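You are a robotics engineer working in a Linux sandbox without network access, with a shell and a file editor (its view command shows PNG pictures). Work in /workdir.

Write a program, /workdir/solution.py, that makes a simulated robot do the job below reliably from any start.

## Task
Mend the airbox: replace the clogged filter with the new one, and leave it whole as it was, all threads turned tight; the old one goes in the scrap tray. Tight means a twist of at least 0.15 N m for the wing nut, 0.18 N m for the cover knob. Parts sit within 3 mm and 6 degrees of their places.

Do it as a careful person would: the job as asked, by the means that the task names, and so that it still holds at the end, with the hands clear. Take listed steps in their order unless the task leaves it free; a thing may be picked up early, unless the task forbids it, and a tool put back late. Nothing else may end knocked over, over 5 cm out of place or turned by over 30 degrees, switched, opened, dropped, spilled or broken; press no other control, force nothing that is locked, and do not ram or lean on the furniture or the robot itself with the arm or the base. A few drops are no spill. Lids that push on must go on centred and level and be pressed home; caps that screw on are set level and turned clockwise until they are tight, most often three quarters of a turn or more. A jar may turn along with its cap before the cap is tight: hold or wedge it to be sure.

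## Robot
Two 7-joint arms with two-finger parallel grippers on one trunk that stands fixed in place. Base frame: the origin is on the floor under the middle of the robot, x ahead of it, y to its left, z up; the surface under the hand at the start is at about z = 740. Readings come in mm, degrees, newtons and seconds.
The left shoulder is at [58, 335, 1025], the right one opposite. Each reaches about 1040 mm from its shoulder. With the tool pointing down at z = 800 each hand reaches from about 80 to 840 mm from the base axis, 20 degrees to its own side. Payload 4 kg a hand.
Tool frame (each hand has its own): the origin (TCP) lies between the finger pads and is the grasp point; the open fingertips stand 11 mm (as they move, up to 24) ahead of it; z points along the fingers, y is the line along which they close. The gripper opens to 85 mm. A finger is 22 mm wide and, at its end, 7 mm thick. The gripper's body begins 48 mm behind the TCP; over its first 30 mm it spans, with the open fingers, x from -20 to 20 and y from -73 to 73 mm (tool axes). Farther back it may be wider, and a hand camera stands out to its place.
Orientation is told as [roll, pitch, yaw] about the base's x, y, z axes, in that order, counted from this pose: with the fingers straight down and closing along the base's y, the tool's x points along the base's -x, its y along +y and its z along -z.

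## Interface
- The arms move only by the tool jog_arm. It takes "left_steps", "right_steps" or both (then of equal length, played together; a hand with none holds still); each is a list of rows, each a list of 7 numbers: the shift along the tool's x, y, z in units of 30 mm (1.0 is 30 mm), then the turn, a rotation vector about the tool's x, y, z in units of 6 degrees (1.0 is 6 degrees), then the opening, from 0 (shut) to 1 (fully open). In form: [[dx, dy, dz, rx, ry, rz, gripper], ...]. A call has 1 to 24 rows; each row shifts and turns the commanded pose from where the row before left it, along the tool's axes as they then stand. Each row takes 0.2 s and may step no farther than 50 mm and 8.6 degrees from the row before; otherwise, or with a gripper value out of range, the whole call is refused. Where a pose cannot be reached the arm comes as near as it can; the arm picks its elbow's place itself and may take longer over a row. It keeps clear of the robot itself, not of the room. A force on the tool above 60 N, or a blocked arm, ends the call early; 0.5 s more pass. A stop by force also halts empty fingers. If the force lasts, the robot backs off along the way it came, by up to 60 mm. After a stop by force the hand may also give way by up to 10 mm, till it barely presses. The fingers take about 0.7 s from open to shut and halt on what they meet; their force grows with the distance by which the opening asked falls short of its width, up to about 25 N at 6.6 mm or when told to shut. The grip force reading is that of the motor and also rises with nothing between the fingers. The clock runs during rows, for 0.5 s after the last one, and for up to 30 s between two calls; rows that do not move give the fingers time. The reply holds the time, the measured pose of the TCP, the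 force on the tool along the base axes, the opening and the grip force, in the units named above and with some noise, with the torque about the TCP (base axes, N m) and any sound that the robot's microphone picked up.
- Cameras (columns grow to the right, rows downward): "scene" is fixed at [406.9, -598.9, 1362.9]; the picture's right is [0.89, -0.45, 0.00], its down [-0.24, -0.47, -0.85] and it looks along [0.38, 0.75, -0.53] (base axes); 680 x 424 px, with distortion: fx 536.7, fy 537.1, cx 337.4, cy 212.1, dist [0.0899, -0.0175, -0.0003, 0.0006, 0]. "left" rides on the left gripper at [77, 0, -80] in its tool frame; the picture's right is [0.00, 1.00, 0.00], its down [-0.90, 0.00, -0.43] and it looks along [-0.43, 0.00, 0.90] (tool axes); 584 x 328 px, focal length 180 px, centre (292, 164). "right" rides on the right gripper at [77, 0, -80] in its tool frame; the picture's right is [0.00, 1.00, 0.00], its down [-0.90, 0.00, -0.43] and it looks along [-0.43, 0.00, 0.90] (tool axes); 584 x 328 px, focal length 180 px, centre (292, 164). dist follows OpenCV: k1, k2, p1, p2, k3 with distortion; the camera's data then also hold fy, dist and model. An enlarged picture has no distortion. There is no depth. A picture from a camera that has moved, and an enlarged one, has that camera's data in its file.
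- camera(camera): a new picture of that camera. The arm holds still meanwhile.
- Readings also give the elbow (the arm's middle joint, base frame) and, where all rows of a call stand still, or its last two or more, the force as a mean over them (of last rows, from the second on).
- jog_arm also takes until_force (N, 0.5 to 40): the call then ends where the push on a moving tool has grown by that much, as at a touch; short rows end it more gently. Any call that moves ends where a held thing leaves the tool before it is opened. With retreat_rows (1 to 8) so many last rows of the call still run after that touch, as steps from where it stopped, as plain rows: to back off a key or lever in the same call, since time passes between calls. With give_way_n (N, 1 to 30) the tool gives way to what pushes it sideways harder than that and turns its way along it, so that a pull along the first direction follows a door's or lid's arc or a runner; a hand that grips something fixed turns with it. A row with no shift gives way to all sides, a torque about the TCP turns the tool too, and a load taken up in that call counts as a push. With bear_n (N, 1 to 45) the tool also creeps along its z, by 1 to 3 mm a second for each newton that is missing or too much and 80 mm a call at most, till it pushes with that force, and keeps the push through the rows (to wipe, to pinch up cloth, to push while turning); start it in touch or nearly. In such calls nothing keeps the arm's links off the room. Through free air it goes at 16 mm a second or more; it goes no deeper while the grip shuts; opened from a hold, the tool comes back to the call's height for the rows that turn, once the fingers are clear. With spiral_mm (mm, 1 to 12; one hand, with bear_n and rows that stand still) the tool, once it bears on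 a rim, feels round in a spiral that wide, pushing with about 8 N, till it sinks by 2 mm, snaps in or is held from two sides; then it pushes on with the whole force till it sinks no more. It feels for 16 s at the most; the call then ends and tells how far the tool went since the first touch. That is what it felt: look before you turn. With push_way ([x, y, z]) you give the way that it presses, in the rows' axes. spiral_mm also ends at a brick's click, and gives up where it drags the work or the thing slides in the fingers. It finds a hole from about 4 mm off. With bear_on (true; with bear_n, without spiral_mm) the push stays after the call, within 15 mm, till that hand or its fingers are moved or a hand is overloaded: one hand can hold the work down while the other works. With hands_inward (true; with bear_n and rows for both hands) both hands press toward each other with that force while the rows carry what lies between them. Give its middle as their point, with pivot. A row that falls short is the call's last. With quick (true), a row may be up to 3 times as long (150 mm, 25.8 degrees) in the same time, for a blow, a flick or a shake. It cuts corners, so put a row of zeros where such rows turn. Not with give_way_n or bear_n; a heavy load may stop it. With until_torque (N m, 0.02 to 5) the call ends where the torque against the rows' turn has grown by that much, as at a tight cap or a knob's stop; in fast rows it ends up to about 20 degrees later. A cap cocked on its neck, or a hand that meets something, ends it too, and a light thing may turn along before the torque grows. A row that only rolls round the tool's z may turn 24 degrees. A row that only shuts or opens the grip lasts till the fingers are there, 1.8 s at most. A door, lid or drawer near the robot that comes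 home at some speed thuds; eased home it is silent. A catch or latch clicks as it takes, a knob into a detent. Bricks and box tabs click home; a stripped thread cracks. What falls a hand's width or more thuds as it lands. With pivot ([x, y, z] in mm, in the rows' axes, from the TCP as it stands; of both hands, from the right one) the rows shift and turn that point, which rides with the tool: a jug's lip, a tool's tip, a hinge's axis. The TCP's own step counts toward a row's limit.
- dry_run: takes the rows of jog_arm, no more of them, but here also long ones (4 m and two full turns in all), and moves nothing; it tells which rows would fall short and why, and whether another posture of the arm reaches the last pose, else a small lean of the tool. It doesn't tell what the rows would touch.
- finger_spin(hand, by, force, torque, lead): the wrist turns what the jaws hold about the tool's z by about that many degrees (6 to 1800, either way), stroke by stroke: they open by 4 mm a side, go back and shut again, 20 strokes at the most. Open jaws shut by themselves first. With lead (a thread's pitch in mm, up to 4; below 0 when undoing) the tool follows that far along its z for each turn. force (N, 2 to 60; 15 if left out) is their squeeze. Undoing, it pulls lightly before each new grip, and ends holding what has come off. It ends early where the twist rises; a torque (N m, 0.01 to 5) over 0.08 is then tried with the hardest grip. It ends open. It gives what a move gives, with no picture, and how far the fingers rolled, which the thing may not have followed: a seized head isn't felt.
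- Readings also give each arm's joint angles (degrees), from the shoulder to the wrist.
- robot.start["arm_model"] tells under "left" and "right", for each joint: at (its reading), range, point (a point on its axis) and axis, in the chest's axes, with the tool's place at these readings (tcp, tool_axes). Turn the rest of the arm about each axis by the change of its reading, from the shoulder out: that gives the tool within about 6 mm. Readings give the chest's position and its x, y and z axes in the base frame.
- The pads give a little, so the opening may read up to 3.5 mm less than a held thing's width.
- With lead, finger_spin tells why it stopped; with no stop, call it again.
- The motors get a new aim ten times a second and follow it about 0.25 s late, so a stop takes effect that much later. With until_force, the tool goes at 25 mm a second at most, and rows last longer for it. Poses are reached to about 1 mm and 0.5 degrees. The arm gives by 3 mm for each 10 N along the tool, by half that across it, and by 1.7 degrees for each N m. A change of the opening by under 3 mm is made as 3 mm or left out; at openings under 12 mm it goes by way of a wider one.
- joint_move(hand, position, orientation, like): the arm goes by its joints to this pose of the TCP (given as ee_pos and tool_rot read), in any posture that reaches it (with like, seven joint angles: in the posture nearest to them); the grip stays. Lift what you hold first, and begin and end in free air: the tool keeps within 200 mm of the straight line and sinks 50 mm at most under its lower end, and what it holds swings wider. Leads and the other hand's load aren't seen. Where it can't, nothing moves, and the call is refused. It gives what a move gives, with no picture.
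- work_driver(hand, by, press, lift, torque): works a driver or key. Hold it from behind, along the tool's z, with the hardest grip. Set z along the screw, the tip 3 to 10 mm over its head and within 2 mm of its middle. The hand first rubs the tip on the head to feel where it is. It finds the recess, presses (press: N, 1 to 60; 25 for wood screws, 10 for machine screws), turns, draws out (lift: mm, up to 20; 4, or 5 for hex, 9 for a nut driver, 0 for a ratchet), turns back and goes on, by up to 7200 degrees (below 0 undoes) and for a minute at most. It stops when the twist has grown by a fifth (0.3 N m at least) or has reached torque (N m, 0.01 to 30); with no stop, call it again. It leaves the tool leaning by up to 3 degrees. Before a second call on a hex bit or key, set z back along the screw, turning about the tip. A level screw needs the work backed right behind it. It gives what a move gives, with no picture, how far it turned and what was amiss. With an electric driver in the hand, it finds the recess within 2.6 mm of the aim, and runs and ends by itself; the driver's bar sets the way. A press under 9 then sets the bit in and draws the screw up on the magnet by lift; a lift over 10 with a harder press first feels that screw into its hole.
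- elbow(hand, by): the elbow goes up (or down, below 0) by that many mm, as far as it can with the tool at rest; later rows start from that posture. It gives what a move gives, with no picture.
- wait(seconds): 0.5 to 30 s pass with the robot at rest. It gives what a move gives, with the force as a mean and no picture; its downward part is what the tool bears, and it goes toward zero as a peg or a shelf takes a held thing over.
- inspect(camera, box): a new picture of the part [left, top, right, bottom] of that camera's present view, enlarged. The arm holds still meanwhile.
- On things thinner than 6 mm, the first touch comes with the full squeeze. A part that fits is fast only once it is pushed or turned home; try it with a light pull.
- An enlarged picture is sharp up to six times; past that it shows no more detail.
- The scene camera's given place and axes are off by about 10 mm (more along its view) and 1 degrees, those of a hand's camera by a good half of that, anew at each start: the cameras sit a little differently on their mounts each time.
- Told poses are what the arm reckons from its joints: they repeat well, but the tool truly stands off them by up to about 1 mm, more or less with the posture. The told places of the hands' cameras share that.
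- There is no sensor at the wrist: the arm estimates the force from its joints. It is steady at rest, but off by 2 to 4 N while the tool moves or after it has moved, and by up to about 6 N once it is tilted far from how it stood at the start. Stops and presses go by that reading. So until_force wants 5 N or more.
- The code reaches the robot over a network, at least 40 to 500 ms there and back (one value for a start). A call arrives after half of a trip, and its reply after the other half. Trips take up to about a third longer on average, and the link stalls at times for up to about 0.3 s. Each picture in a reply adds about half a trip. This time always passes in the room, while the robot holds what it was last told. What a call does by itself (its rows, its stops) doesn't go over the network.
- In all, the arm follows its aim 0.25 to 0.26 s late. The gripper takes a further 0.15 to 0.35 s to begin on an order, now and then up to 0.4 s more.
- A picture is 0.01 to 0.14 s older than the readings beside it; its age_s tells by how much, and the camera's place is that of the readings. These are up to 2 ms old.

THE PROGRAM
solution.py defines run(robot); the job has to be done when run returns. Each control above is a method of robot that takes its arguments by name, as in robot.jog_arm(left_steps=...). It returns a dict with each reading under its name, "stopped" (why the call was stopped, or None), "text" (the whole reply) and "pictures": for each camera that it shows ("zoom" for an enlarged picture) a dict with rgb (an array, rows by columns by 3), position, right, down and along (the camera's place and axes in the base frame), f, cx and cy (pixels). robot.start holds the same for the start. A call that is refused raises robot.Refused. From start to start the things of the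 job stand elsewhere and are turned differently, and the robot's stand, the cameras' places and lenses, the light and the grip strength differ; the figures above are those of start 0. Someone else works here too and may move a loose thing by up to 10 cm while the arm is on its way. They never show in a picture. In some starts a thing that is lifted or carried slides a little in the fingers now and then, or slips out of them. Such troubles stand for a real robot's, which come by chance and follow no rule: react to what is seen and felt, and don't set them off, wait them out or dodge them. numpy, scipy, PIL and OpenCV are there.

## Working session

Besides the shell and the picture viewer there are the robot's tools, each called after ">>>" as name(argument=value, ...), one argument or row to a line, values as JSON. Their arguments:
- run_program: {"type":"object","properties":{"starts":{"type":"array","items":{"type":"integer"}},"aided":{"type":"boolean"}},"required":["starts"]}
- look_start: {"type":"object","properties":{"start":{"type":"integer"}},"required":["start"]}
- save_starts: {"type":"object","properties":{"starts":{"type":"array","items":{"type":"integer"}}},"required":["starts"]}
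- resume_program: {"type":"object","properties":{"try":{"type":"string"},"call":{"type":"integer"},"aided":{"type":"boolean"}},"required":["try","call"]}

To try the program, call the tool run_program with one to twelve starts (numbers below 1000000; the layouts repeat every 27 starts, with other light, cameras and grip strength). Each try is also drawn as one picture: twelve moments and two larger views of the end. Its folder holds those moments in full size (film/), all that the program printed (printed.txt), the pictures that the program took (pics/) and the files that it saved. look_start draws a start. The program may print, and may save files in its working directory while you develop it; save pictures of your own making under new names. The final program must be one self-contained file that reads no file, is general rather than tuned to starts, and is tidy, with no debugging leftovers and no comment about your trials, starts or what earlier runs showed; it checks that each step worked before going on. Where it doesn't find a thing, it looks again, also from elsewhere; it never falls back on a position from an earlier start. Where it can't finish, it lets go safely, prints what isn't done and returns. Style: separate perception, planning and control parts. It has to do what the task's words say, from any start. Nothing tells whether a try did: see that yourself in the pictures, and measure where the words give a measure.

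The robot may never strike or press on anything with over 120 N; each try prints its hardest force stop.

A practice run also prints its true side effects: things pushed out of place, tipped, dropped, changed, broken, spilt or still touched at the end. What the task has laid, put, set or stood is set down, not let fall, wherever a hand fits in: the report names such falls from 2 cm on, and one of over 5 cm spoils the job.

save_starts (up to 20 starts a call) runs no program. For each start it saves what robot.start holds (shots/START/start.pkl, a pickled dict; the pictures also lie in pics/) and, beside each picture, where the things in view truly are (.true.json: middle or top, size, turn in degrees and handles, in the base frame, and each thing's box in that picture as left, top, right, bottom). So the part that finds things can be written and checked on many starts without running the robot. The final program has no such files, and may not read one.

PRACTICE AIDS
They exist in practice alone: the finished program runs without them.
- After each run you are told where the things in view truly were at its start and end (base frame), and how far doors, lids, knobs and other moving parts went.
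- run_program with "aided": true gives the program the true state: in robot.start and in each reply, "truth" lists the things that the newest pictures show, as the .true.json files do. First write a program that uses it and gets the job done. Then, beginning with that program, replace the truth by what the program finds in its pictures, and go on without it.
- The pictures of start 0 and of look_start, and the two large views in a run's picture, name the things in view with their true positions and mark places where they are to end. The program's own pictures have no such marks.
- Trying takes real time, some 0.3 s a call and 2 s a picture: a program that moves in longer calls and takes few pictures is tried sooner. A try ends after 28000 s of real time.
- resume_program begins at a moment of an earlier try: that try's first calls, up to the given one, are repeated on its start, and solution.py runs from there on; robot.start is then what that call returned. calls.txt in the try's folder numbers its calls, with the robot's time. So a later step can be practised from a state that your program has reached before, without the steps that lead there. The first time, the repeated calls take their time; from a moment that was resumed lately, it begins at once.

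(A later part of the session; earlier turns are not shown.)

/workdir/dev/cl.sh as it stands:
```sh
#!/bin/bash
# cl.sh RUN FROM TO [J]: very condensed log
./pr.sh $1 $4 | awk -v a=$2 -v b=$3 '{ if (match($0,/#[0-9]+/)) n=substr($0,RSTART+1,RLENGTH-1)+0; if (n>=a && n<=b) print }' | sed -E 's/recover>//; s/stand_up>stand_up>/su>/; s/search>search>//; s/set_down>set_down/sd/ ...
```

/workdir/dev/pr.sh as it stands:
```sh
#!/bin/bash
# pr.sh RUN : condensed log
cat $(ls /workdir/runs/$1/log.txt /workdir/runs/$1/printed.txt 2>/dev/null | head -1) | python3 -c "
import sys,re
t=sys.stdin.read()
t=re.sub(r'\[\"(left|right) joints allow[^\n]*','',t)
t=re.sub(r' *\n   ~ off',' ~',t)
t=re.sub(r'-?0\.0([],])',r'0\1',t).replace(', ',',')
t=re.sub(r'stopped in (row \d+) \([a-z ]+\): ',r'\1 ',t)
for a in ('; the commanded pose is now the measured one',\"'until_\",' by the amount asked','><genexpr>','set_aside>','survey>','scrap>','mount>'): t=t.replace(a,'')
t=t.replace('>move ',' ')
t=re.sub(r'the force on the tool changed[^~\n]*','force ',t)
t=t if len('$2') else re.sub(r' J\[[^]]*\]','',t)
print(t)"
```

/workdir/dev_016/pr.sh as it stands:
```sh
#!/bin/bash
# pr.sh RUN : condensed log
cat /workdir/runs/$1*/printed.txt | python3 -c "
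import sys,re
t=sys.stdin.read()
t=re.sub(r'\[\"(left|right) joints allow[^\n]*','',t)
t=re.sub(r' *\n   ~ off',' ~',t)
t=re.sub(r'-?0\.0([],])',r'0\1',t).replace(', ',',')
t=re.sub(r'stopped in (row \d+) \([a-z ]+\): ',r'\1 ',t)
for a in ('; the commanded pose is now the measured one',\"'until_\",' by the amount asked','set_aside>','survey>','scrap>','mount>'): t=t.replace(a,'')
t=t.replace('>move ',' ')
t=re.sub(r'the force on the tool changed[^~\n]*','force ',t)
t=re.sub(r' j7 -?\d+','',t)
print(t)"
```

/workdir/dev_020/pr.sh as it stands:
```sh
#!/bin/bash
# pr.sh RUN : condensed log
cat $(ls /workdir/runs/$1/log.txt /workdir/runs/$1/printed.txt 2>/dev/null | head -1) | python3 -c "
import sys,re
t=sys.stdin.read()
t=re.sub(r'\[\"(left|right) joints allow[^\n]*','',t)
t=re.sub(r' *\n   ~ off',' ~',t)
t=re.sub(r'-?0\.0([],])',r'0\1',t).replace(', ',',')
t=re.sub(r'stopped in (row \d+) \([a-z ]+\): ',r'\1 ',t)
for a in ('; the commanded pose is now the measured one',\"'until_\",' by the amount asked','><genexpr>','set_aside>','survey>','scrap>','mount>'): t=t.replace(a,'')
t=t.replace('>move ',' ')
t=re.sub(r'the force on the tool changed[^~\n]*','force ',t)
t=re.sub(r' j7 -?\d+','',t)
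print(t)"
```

```bash
cd /workdir/dev; W=220 ./cl.sh 027_start1 225 260 | tail -50; W=200 ./cl.sh 027_start10 430 640 | grep -v "^ *LOC.*confirm" | head -150
```

```text
#225 l put_down>set_down>travel>go>follow g0  -> [635.3,252.8,846.3] [0.1,0.3,126.9] F[0.1,0.3,0.1] w54.0 h 41.4
#226 l put_down>set_down>lower>shift g0 {force': 7} -> [635.0,252.1,820.2] [0.1,0.2,126.8] F[-1.0,-0.3,-0.3] w54.0 h 15.3
#227 l put_down>set_down>lower>shift g0 {force': 7} -> [636.1,252.7,808.6] [0,0.3,126.8] F[0.3,1.0,-0.2] w54.0 STOP row 17 force h 3.7
#228 l put_down>set_down>lower>shift g0 {force': 7} -> [635.9,252.8,808.6] [0,0.3,126.8] F[0.6,0.6,-0.2] w54.0 STOP row 5 force h 3.7
#229 l put_down>set_down>open g66  -> [636.0,252.8,808.6] [0,0.3,126.8] F[0.6,0.8,-0.4] w66.4 
#230 l put_down>set_down>withdraw g66  -> [635.6,252.5,849.1] [0,0.3,126.8] F[0.9,0.6,-0.4] w66.4 
#231 l put_down>set_down>withdraw g66  -> [635.6,252.5,853.6] [0,0.3,126.8] F[0.5,0.5,0.2] w66.4 
#232 l find_on_table>travel>go g66  -> [637.9,251.5,853.9] [0,0.3,128.3] F[0.6,0.5,-0.3] w66.4 
   LOC #233 find_on_table>look clogged filter ok shares [0.87,0.87,0.86] col 1.0 pose [637.16,252.16,744.29,0,0,-50.89] TRUE [636.0,252.0] 744.0 -53.0 0
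#234 l find_on_table>travel>go g66  -> [636.0,252.3,910.3] [0.3,-0.1,127.0] F[-0.2,0.1,0.3] w66.4 
   LOC #235 find_on_table>look scrap tray ok shares [0.95,0.95,0.95] col 0.84 pose [633.98,252.43,730.27,0,0,128.28] TRUE [635.0,250] 740.0 -54.0 0
done: put the clogged filter in the tray
#236 l bring_near>pick_up>make_room_for>park>withdraw g66  -> [635.9,251.6,950.4] [0.2,0,127.0] F[0.6,0.9,0.2] w66.4 
#237 l bring_near>pick_up>make_room_for>park>withdraw g66  -> [635.8,251.5,949.8] [0.3,-0.1,127.0] F[0.6,0.9,0.1] w66.4 
#238 l bring_near>pick_up>make_room_for>park>travel>go g66  -> [422.8,472.3,1030] [0.2,0,155.3] F[0.7,-0.2,-0.1] w66.4 
#239 r bring_near>pick_up>find_on_table>travel>go g85  -> [622.4,-232.1,851.2] [-0.2,0,162.3] F[0,0.6,-0.9] w85.3 
   LOC #240 bring_near>pick_up>find_on_table>look new filter ok shares [0.91,0.9,0.9] col 0.94 pose [612.47,-230.02,727.41,0,0,162.71] TRUE [616.0,-230] 740.0 -17.0 0
#241 r bring_near>pick_up>grasp>travel>go g85  -> [613.4,-230.3,850.4] [-0.1,0,162.3] F[0.9,1.1,0.3] w85.3 
#242 r bring_near>pick_up>grasp g85  -> [613.6,-229.9,818.9] [0,0.1,162.3] F[0.1,0.2,0.2] w85.3 
#243 r bring_near>pick_up>grasp>close_in g85 {force': 12} -> [613.6,-230,805.2] [0.1,0.1,162.3] F[0.1,0.4,1.8] w85.3 
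#244 r bring_near>pick_up>grasp>close_in>settle g85  -> [612.5,-229.7,805.1] [0.1,0.1,162.3] F[0.5,0.4,1.4] w85.3 
#245 r bring_near>pick_up>grasp>close_in>settle g85  -> [612.4,-229.8,805.0] [0.1,0.1,162.3] F[0.6,0.4,1.3] w85.3 
#246 r bring_near>pick_up>grasp>close_in>settle g85  -> [612.3,-229.7,803.9] [0.1,0.1,162.3] F[1.1,0,1.0] w85.3 
#247 r bring_near>pick_up>grasp>close_in>shut_on g0  -> [612.4,-229.6,804.2] [0,0.1,162.3] F[0.7,0,0.9] w54.0 
#248 r bring_near>pick_up>shift g0  -> [612.2,-228.7,834.6] [0,0.2,162.3] F[0.6,0.3,-2.5] w54.0 h 30.4
stopping: there is no room on the table for the new filter
#249 r give_up>put_down>set_down>travel>go g0  -> [631.1,-249.8,842.9] [0.1,0.2,-171.9] F[-0.6,2.0,-0.1] w54.0 h 38.7
#250 r give_up>put_down>set_down>lower>shift g0 {force': 7} -> [630.8,-250.2,816.4] [0.2,0.2,-172.0] F[0,0.4,1.7] w54.0 h 12.2
#251 r give_up>put_down>set_down>lower>shift g0 {force': 7} -> [630.9,-249.9,804.3] [0.1,0.2,-172.0] F[-0.4,1.9,2.6] w54.0 STOP row 15 force h 0.1
#252 r give_up>put_down>set_down>lower>shift g0 {force': 7} -> [631.0,-249.9,804.4] [0.1,0.2,-172.0] F[-0.9,1.5,2.3] w54.0 STOP row 5 force h 0.2
#253 r give_up>put_down>set_down>open g66  -> [631.0,-249.9,804.4] [0.1,0.2,-172.0] F[-0.5,1.6,1.6] w66.4 
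#254 r give_up>put_down>set_down>withdraw g66  -> [631.1,-250,844.2] [0.1,0.3,-172.0] F[0.2,0.8,-2.2] w66.4 
#255 r give_up>put_down>set_down>withdraw g66  -> [630.6,-250.1,849.4] [0.1,0.2,-172.0] F[0.6,-0.2,-1.8] w66.4 
#256 r give_up>withdraw g66  -> [630.6,-249.2,889.3] [0.1,0.2,-172.0] F[0.3,1.7,-1.7] w66.4 
#257 r give_up>withdraw g66  -> [630.8,-249.7,934.0] [0.1,0.2,-172.0] F[0.9,0.5,-2.3] w66.4 
not done: fit the new filter; fit the sealing plate; fit the wing nut; fit the cover; fit the cover knob
real seconds 759

#430 r pick_up>grasp g56  -> [526.3,-324.9,866.6] [0,0,-178.3] F[-0.9,-0.4,1.5] w55.7 
#431 r pick_up>grasp>close_in g56 {force': 12} -> [526.8,-324.3,848.5] [0,0.1,-178.4] F[-0.4,0.3,0.1] w55.7 
#432 r pick_up>grasp>close_in>settle g56  -> [526.5,-325.3,848.8] [0,0.1,-178.8] F[0.1,0.4,0.8] w55.7 
#433 r pick_up>grasp>close_in>shut_on g0  -> [526.6,-325.2,848.9] [0,0.1,-178.8] F[0.3,0,0.6] w38.0 
#434 r pick_up>shift g0  -> [526.0,-325.4,878.4] [0,0.1,-178.8] F[-1.1,0.7,-2.0] w38.0 h 29.5
   LOC #435 pick_up>check_hold cover ok shares [0.92,0.92,0.92] col 0.26 pose [525.95,-325.79,769.78,0.02,-0.12,-178.73] inhand [0.4,0,-108.86,0,-0.16,0.05] TRUE [526.0,-325.0] 770.0 -179.0 0
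#436 r lower_onto_stud>travel>go>follow g0  -> [510,-222.2,872.8] [0.2,0,-135.7] F[0.1,0.8,0.8] w0.0 STOP row 6 the held thing left the tool h 24.0
the cover left the fingers; looking for it again
#437 r back_off>open g50  -> [510.1,-222.0,872.8] [0.2,-0.1,-135.6] F[-0.5,0.1,0.4] w49.6 
#438 r back_off>withdraw g50  -> [510.1,-221.9,913.3] [0.2,0,-135.6] F[-1.1,0.9,-1.6] w49.6 
#439 r back_off>withdraw g50  -> [509.7,-222.3,935.5] [0.2,0,-135.6] F[-0.1,0.1,0.3] w49.6 
#440 r open g85  -> [509.7,-222.2,935.2] [0.2,0,-135.6] F[-0.4,0,0.5] w85.1 
#441 r ho g85  -> [510.6,-222.1,963.4] [0.1,0.1,-166.4] F[-0.6,-0.9,-0.1] w85.1 
#446 r confirm>ho g85  -> [509.6,-257.5,884.3] [-0.2,-0.2,-170.5] F[-0.4,-0.1,0.6] w85.1 
#448 r confirm>ho g85  -> [510.1,-257.2,884.6] [0.2,0,-60.2] F[0,0.2,0.7] w85.1 
#450 r confirm>ho g85  -> [509.6,-257.1,884.4] [0.3,-0.1,123.6] F[-0.4,0.5,0.2] w85.1  
#451 r confirm>ho g85  -> [510.1,-256.8,884.0] [0.1,0.2,79.9] F[0.3,0.6,1.1] w85.1 
   CAL [0,-0.06,-0.11,0.03,-0.01,0] {'cover': ([509.9,-257.55,823.95,179.84,0.01,17.31],[509.9,-257.7,775.0],180)} 0.25 TRUE [([510,-257.0,789.0],-163.0,0)]
#453 DRY right hand would fall short: row 8,9 (row 8: joint 6 at its end (1 is at the shoulder); short by 0.0 mm and 9.0 degrees; no clear posture reaches the last pose
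#454 DRY right hand would fall short: row 8,9 (row 8: joint 6 at its end (1 is at the shoulder); short by 0.0 mm and 8.0 degrees; no clear posture reaches the last pose
#455 DRY every row is in reach
#456 r stand_up>travel>go_over>go g85  -> [542.0,-247.1,850.5] [0.1,-0.2,-162.7] F[-1.1,0.6,-0.3] w85.1 
#457 r stand_up>travel>go g85  -> [541.2,-247.6,851.9] [0.6,-43.7,-163.2] F[0.8,0.9,-0.1] w85.1 
#458 r stand_up>close_in g85 {force': 12} -> [541.2,-247.5,851.7] [0.6,-43.6,-163.2] F[1.0,1.0,-0.1] w85.1  ['right hand out of reach,approached as far as the arm can: row 1 (row 1: joint 6 at its end
#459 r stand_up>close_in>settle g85  -> [522.8,-252.7,831.9] [0.5,-43.6,-163.2] F[0.7,1.7,0.1] w85.1 
#460 r stand_up>close_in>settle g85  -> [515.7,-254.9,822.5] [0.5,-43.7,-163.2] F[1.6,-0.1,0.6] w85.1 
#461 r stand_up>close_in>settle g85  -> [513.9,-256.1,820] [0.5,-43.6,-163.2] F[0.1,-0.5,-1.5] w85.1 
#462 r stand_up>close_in>settle g85  -> [512.4,-256.8,818.2] [0.5,-43.7,-163.2] F[-0.4,0.7,0.4] w85.1 
#463 r stand_up>close_in>shut_on g0  -> [512.5,-256.7,818.5] [0.5,-43.6,-163.1] F[0.3,0.8,0.1] w78.1 
#464 r stand_up>shift g0 {force': 20} -> [512.0,-256.6,848.6] [0.5,-43.6,-163.2] F[0.3,0.1,-1.5] w78.1 h 114.9
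#465 r stand_up>straighten>go_over>go g0  -> [512.4,-256.5,848.6] [-0.2,0.2,-163.0] F[-0.7,0.9,0.2] w78.1 h 111.9
#466 DRY every row is in reach
#467 r stand_up>set_down>travel>go_over>go>follow g0  -> [449.8,-250.1,843.3] [-0.3,0,134.9] F[-1.5,0,-0.9] w78.1 h 106.6
#468 r stand_up>set_down>travel>go g0  -> [449.7,-250,836.1] [-0.7,60.1,134.4] F[-1.2,0.4,0.4] w78.1 h 92.9
#469 r stand_up>set_down>lower>shift g0 {force': 7} -> [450,-250.4,809.1] [-0.5,59.9,134.4] F[-1.6,2.0,0.3] w78.1 h 65.9
#470 r stand_up>set_down>lower>shift g0 {force': 7} -> [450.2,-249.7,798.5] [-0.5,59.9,134.4] F[-1.0,1.5,1.4] w78.1 STOP row 13 force h 55.3
#471 r stand_up>set_down>lower>shift g0 {force': 7} -> [450.1,-249.5,798.5] [-0.6,59.9,134.4] F[-0.5,1.8,1.9] w78.1 STOP row 4 force h 55.3
#472 r stand_up>set_down>open g85  -> [450.1,-249.5,798.5] [-0.6,59.9,134.4] F[-0.7,1.6,1.4] w85.1 
#473 r stand_up>set_down>withdraw g85  -> [425.9,-225.4,818.8] [-0.7,59.8,134.3] F[-1.4,1.0,1.2] w85.1 
#474 r ecover>stand_up>set_down>withdraw>straighten>go_over>go g85  -> [425.9,-226.1,848.6] [-0.7,59.7,134.4] F[-1.9,2.6,2.1] w85.1 
#475 r ecover>stand_up>set_down>withdraw>straighten>go_over>go g85  -> [426.0,-225.7,848.5] [-0.3,0,134.9] F[-1.1,0.4,0] w85.1 
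#476 r ecover>stand_up>set_down>withdraw>straighten>go_over>go g85  -> [426.0,-225.7,843.0] [-0.2,0,134.8] F[-0.7,0.7,0.4] w85.1 
#477 r stand_up>set_down>withdraw g85  -> [426.0,-225.7,843.3] [-0.2,0,134.8] F[-0.8,0.5,0.7] w85.1 
#478 r stand_up>find_on_table>travel>go g85  -> [445.9,-246.5,893.3] [-0.2,0,134.8] F[-2.1,0.9,-0.2] w85.1 
   LOC #479 stand_up>find_on_table>look cover NONE shares [0.14,0.13,0.12] col 0.13 pose [452.15,-240.7,732.94,0,0,152.36] TRUE [486.0,-302.0] 730.0 43.0 90
the cover is not as it was; looking for it again
#480 r back_off>withdraw g85  -> [445.7,-246.2,933.0] [-0.2,0.1,134.9] F[-0.4,0,-1.4] w85.1 
#481 r back_off>withdraw g85  -> [445.6,-246.1,934.9] [-0.2,0,134.9] F[0,-0.1,-1.3] w85.1 
#482 r ho g85  -> [446.0,-246.3,963.0] [0.1,0.2,-167.0] F[-0.4,0.4,-0.4] w85.1 
#487 r ho g85  -> [445.9,-246.2,962.8] [0.4,0.1,-52.0] F[0.3,0.1,-0.8] w85.1 
#492 r confirm>ho g85  -> [488.8,-301.5,913.8] [-0.3,0.1,-175.7] F[-0.1,-0.3,-0.4] w85.1 
#494 r confirm>ho g85  -> [487.5,-302.0,913.1] [0.4,0.1,-65.5] F[-0.4,0.6,1.3] w85.1 
#496 r confirm>ho g85  -> [491.0,-303.3,901.2] [-0.3,-0.3,118.3] F[-1.1,0.1,0.3] w85.1  
#497 r confirm>ho g85  -> [492.5,-303.6,898.1] [-0.1,-0.2,74.0] F[-1.0,0.1,0.9] w85.1 
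#499 r confirm>ho g85  -> [492.0,-303.6,898.8] [-0.2,0.1,129.1] F[-0.3,1.2,-0.2] w85.1 
#501 r ho g85  -> [445.8,-246.8,962.0] [0,-0.3,77.9] F[-0.1,1.1,0.7] w85.1 
#506 r confirm>ho g85  -> [484.1,-307.0,888.1] [-0.1,0,-176.1] F[-1.2,0,-0.3] w85.1 
#508 r confirm>ho g85  -> [484.2,-307.0,888.4] [0.3,0,-66.0] F[-1.1,-0.1,0.3] w85.1 
#510 r confirm>ho g85  -> [484.7,-306.7,888.2] [-0.3,-0.2,118.0] F[-0.1,0.1,0] w85.1  
#511 r confirm>ho g85  -> [483.9,-306.8,888.4] [-0.1,-0.4,73.7] F[-0.3,-1.1,0.7] w85.1 
#513 r confirm>ho g85  -> [487.6,-298.2,886.0] [0.1,-0.1,129.9] F[-1.1,1.2,-0.2] w85.1 
#515 r ho g85  -> [446.4,-247.5,961.8] [0.2,0.2,-112.2] F[-0.8,0.4,0.4] w85.1 
#520 r confirm>ho g85  -> [489.7,-302.9,904.3] [-0.3,0.1,-175.7] F[0,0.4,-0.7] w85.1 
#522 r confirm>ho g85  -> [489.4,-303.4,904.4] [0.3,0,-65.9] F[-0.5,-1.2,0.2] w85.1 
#524 r confirm>ho g85  -> [482.7,-314.7,909.4] [-0.1,0.1,116.3] F[-1.0,-0.2,-0.4] w85.1  
#525 r confirm>ho g85  -> [480.4,-319.0,910.6] [-0.1,-0.3,72.3] F[0.1,0.4,0.9] w85.1 
#527 r confirm>ho g85  -> [480,-318.6,910.1] [-0.2,0,127.2] F[-0.3,-0.6,0.5] w85.1 
#529 r confirm>ho g85  -> [495.9,-295.4,908.8] [0,0,-174.9] F[-0.8,-0.5,0.4] w85.1 
#531 r confirm>ho g85  -> [495.3,-296.5,909.2] [0.2,0.1,-65.0] F[-1.2,0.3,0.5] w85.1 
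#533 r confirm>ho g85  -> [502.8,-308.7,914.0] [-0.2,-0.2,117.1] F[-0.2,-0.3,-1.0] w85.1  
#534 r confirm>ho g85  -> [504.9,-311.6,915.2] [0,-0.4,72.7] F[-0.4,-0.7,0.7] w85.1 
#536 r confirm>ho g85  -> [504.5,-312.1,915.2] [-0.1,-0.3,127.8] F[-1.0,0.6,1.3] w85.1 
#538 r ho g85  -> [460,-179.9,963.0] [-0.1,0.3,140.8] F[-1.7,-0.5,-0.7] w85.1 
#543 r confirm>ho g85  -> [494.0,-301.8,912.1] [-0.2,0,-175.8] F[-0.9,0.1,-0.1] w85.1 
#545 r confirm>ho g85  -> [494.1,-301.8,911.9] [0.2,0.1,-65.6] F[-1.4,0.1,-1.1] w85.1 
#547 r confirm>ho g85  -> [494.0,-302.3,911.8] [-0.3,0.1,117.8] F[-1.2,0.3,0.1] w85.1  
#548 r confirm>ho g85  -> [494.3,-301.9,912.3] [-0.1,-0.2,74.0] F[-0.2,-0.8,-0.3] w85.1 
#550 r confirm>ho g85  -> [483.2,-311.5,926.0] [-0.2,0.2,-176.9] F[-0.9,1.1,-0.4] w85.1 
#552 r confirm>ho g85  -> [473.4,-305.8,920.7] [0.2,0.1,-66.3] F[-0.1,-1.1,0.9] w85.1 
#554 r confirm>ho g85  -> [480.2,-313.8,913.9] [-0.2,-0.4,116.6] F[-1.5,-0.1,0.3] w85.1  
#555 r confirm>ho g85  -> [482.7,-315.7,911.7] [-0.2,-0.2,72.3] F[0,0,0.4] w85.1 
#557 r confirm>ho g85  -> [481.9,-316.3,912.4] [-0.1,0,127.2] F[-0.7,0.1,-0.4] w85.1 
#559 r confirm>ho g85  -> [482.5,-316.3,911.6] [0,0.1,-122.7] F[-1.1,0.5,0.6] w85.1 
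   CAL [11.13,30.27,0.01,9.55,-2.99,-0.25] {'cover': ([488.79,-297.47,835.64,162.31,-0.1,-44.46],[478.4,-308.2,789.0],162)} 0.14 TRUE [([486.0,-302.0,794.0],43.0,90)]
#561 DRY every row is in reach
#562 r stand_up>travel>go_over>go g85  -> [520.6,-319.6,868.9] [-0.2,-0.1,126.3] F[0,-0.8,-0.7] w85.1 
#563 r stand_up>travel>go g85  -> [520.1,-319.8,885.6] [-0.3,-0.1,126.4] F[-0.5,-0.1,0.1] w85.1 
#564 r stand_up>travel>go g85  -> [519.6,-319.5,885.5] [26.9,-49.0,114.0] F[0.2,-1.2,-0.8] w85.1 
#565 r stand_up>travel>go g85  -> [520.3,-319.3,857.1] [27.6,-49.5,113.6] F[0.1,-1.2,-0.9] w85.1 
#566 r stand_up>close_in g85 {force': 12} -> [488.6,-300,831.0] [27.6,-49.4,113.5] F[-1.2,-0.7,-1.3] w85.1 
#567 r stand_up>close_in>settle g85  -> [489.0,-300.2,830] [27.6,-49.4,113.6] F[-1.2,-1.1,-0.6] w85.1 
#568 r stand_up>close_in>shut_on g0  -> [489.6,-300.2,831.7] [27.0,-49.5,114.0] F[0.3,-2.7,3.8] w78.5 
#569 r stand_up>shift g0 {force': 20} -> [488.4,-299.9,859.8] [27.1,-49.3,113.9] F[0.1,-1.0,-2.8] w74.9 h 126.1
#570 r stand_up>straighten>go_over>go g0  -> [488.4,-299.9,859.8] [-0.4,-0.1,126.3] F[-0.8,-0.8,-2.0] w74.9 h 122.3
#571 DRY every row is in reach
#572 r stand_up>set_down>travel>go_over>go>follow g0  -> [451.3,-250.5,841.9] [-0.1,-0.1,134.9] F[-0.8,0.1,-0.7] w74.9 h 104.4
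#573 r stand_up>set_down>travel>go g0  -> [451.7,-251.0,835.0] [-0.5,60.1,134.1] F[-1.3,1.4,-1.0] w74.9 h 90.8
#574 r stand_up>set_down>lower>shift g0 {force': 7} -> [451.7,-251.2,808.9] [-0.5,60,134.2] F[-2.0,1.0,0.6] w74.9 h 64.7
#575 r stand_up>set_down>lower>shift g0 {force': 7} -> [452.3,-251.7,784.2] [-0.5,60,134.2] F[-1.0,1.8,1.4] w74.5 h 40.0
the cover does not come to rest where it should; choosing another place
#576 r stand_up>set_down>shift g0  -> [452.3,-252.2,814.0] [-0.5,59.9,134.2] F[-0.1,-0.2,-0.4] w74.5 h 69.8
#577 r stand_up>straighten>go_over>go g0  -> [451.8,-252.2,851.1] [-0.5,59.9,134.2] F[-0.6,0.6,0.1] w74.5 h 106.9
#578 r stand_up>straighten>go_over>go g0  -> [452.3,-251.4,851.5] [-0.2,0,134.9] F[-0.2,-0.2,-1.8] w74.5 h 114.0
#579 DRY every row is in reach
#580 r stand_up>set_down>travel>go_over>go>follow g0  -> [665.0,-326.2,841.6] [0,0.1,179.7] F[-0.3,-0.5,0] w74.5 h 104.1
#581 r stand_up>set_down>travel>go g0  -> [665.0,-326.7,835.0] [-0.3,60,179.4] F[-1.7,-0.5,-0.1] w74.5 h 90.8
#582 r stand_up>set_down>lower>shift g0 {force': 7} -> [664.7,-325.6,807.6] [-0.1,60.2,179.6] F[-1.3,-1.4,0.1] w74.5 h 63.4
#583 r stand_up>set_down>lower>shift g0 {force': 7} -> [666.0,-326.0,783.9] [-0.1,60.2,179.6] F[-2.1,-0.3,-0.4] w74.5 h 39.7
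the cover does not come to rest where it should; choosing another place
#584 r stand_up>set_down>shift g0  -> [665.0,-325.7,814.3] [-0.1,60.2,179.6] F[-1.7,0.6,-2.1] w74.5 h 70.1
#585 r stand_up>straighten>go_over>go g0  -> [665.4,-325.5,850.5] [0,60.1,179.6] F[-1.8,-0.4,-1.3] w74.5 h 106.3
#586 r stand_up>straighten>go_over>go g0  -> [665.8,-326.1,850.9] [-0.3,0.2,179.5] F[-0.4,-0.3,-1.1] w74.5 h 113.4
#587 DRY every row is in reach
#588 r stand_up>set_down>travel>go_over>go>follow g0  -> [541.3,-416.8,840.1] [-0.1,0.1,134.7] F[-1.0,-0.3,-1.5] w74.5 h 102.6
#589 r stand_up>set_down>travel>go g0  -> [542.6,-416.6,833.8] [-0.5,60.1,134.3] F[-1.9,0.2,-0.5] w74.5 h 89.6
#590 r stand_up>set_down>lower>shift g0 {force': 7} -> [542.5,-417.1,806.4] [-0.3,60,134.4] F[-2.6,1.1,-0.4] w74.5 h 62.2
#591 r stand_up>set_down>lower>shift g0 {force': 7} -> [542.4,-417.5,784.3] [-0.6,60.2,134.1] F[-2.4,1.3,5.4] w74.5 h 40.1
the cover does not come to rest where it should; choosing another place
#592 r stand_up>set_down>shift g0  -> [542.1,-417.7,812.1] [-0.3,59.9,134.3] F[-1.2,1.2,-0.1] w74.5 h 67.9
#593 r stand_up>straighten>go_over>go g0  -> [542.5,-417.6,849.5] [-0.3,59.9,134.3] F[-1.8,0.4,-0.7] w74.5 h 105.3
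#594 r stand_up>straighten>go_over>go g0  -> [541.7,-418.0,850.5] [-0.2,0.1,134.9] F[-1.4,-0.6,-1.7] w74.5 h 113.0
#595 DRY every row is in reach
#596 r stand_up>set_down>travel>go_over>go>follow g0  -> [621.2,-571.6,839.5] [-0.1,0.2,164.8] F[-1.4,0.2,-1.1] w74.5 h 102.0
#597 r stand_up>set_down>travel>go g0  -> [620.2,-571.4,831.9] [-0.5,60,164.1] F[-0.9,0.8,-0.4] w74.5 h 87.7
#598 r stand_up>set_down>lower>shift g0 {force': 7} -> [621.1,-570.7,805.8] [-0.4,59.9,164.2] F[-2.3,0.2,-0.6] w74.5 h 61.6
#599 r stand_up>set_down>lower>shift g0 {force': 7} -> [622.2,-570.9,784.2] [-0.4,60.2,164.2] F[-2.9,0.1,3.7] w74.5 h 40.0
the cover does not come to rest where it should; choosing another place
#600 r stand_up>set_down>shift g0  -> [621.4,-571.0,811.3] [-0.3,59.9,164.2] F[-1.8,0.8,-0.6] w74.5 h 67.1
#601 r stand_up>straighten>go_over>go g0  -> [621.3,-571.0,848.3] [-0.3,59.9,164.2] F[-0.4,0.5,-0.3] w74.5 h 104.1
#602 r stand_up>straighten>go_over>go g0  -> [621.5,-571.2,848.0] [0,0.2,164.5] F[-1.2,1.1,-1.3] w74.5 h 110.5
#603 DRY every row is in reach
#604 r stand_up>set_down>travel>go_over>go>follow g0  -> [469.9,-542.2,838.4] [-0.3,-0.1,104.7] F[-0.6,-0.3,-0.1] w74.5 h 100.9
#605 r stand_up>set_down>travel>go g0  -> [469.9,-541.6,831.7] [-0.2,59.9,104.5] F[-1.3,1.8,-0.3] w74.5 h 87.5
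#606 r stand_up>set_down>lower>shift g0 {force': 7} -> [470.2,-542.2,805.1] [0,59.7,104.6] F[-0.3,0.8,0.8] w74.5 h 60.9
#607 r stand_up>set_down>lower>shift g0 {force': 7} -> [470,-542.1,784.6] [-0.4,60.1,104.2] F[-0.8,1.0,2.5] w74.5 STOP row 21 force h 40.4
#608 r stand_up>set_down>lower>shift g0 {force': 7} -> [470,-542.1,784.6] [-0.4,60.1,104.2] F[-0.6,0.9,2.6] w74.5 h 40.4
the cover does not come to rest where it should; choosing another place
#609 r stand_up>set_down>shift g0  -> [469.6,-542.6,813.2] [-0.4,60,104.2] F[-0.6,1.8,-0.6] w73.9 h 69.0
#610 r stand_up>straighten>go_over>go g0  -> [469.7,-542.6,851.0] [-0.4,60,104.2] F[-2.0,1.2,-0.5] w73.9 h 106.8
#611 r stand_up>straighten>go_over>go g0  -> [469.6,-542.2,851.3] [-0.2,0.1,104.7] F[-0.3,0.5,-1.5] w73.9 h 113.8
#612 DRY every row is in reach
#613 r stand_up>set_down>travel>go_over>go>follow g0  -> [452.3,-100.8,857.0] [-0.1,0,166.3] F[0.4,0.1,-0.4] w73.9  
#614 r stand_up>set_down>travel>go_over>go>follow g0  -> [412.7,-40.5,842.4] [-0.1,0.2,179.8] F[-0.4,-0.4,-1.1] w73.9 h 104.9
#615 r stand_up>set_down>travel>go g0  -> [412.5,-40.6,835.2] [-0.7,60.3,179.4] F[-2.9,-0.6,-1.0] w73.9 h 91.0
#616 r stand_up>set_down>lower>shift g0 {force': 7} -> [413.1,-40.3,808.1] [-0.5,60.1,179.5] F[-1.0,-1.1,-1.3] w73.9 h 63.9
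#617 r stand_up>set_down>lower>shift g0 {force': 7} -> [413.4,-41.0,784.2] [-0.6,60.2,179.4] F[-2.2,-0.3,1.1] w73.9 h 40.0
the cover does not come to rest where it should; choosing another place
#618 r stand_up>set_down>shift g0  -> [412.8,-41.3,814.0] [-0.5,60.1,179.5] F[-2.4,-0.7,-0.9] w73.9 h 69.8
#619 r stand_up>straighten>go_over>go g0  -> [413.2,-41.0,850.9] [-0.5,60,179.5] F[-2.8,-0.3,-0.7] w73.9 h 106.7
#620 r stand_up>straighten>go_over>go g0  -> [412.7,-40.6,851.7] [0,0.1,179.6] F[0.4,0,-1.0] w73.9 h 114.2
```

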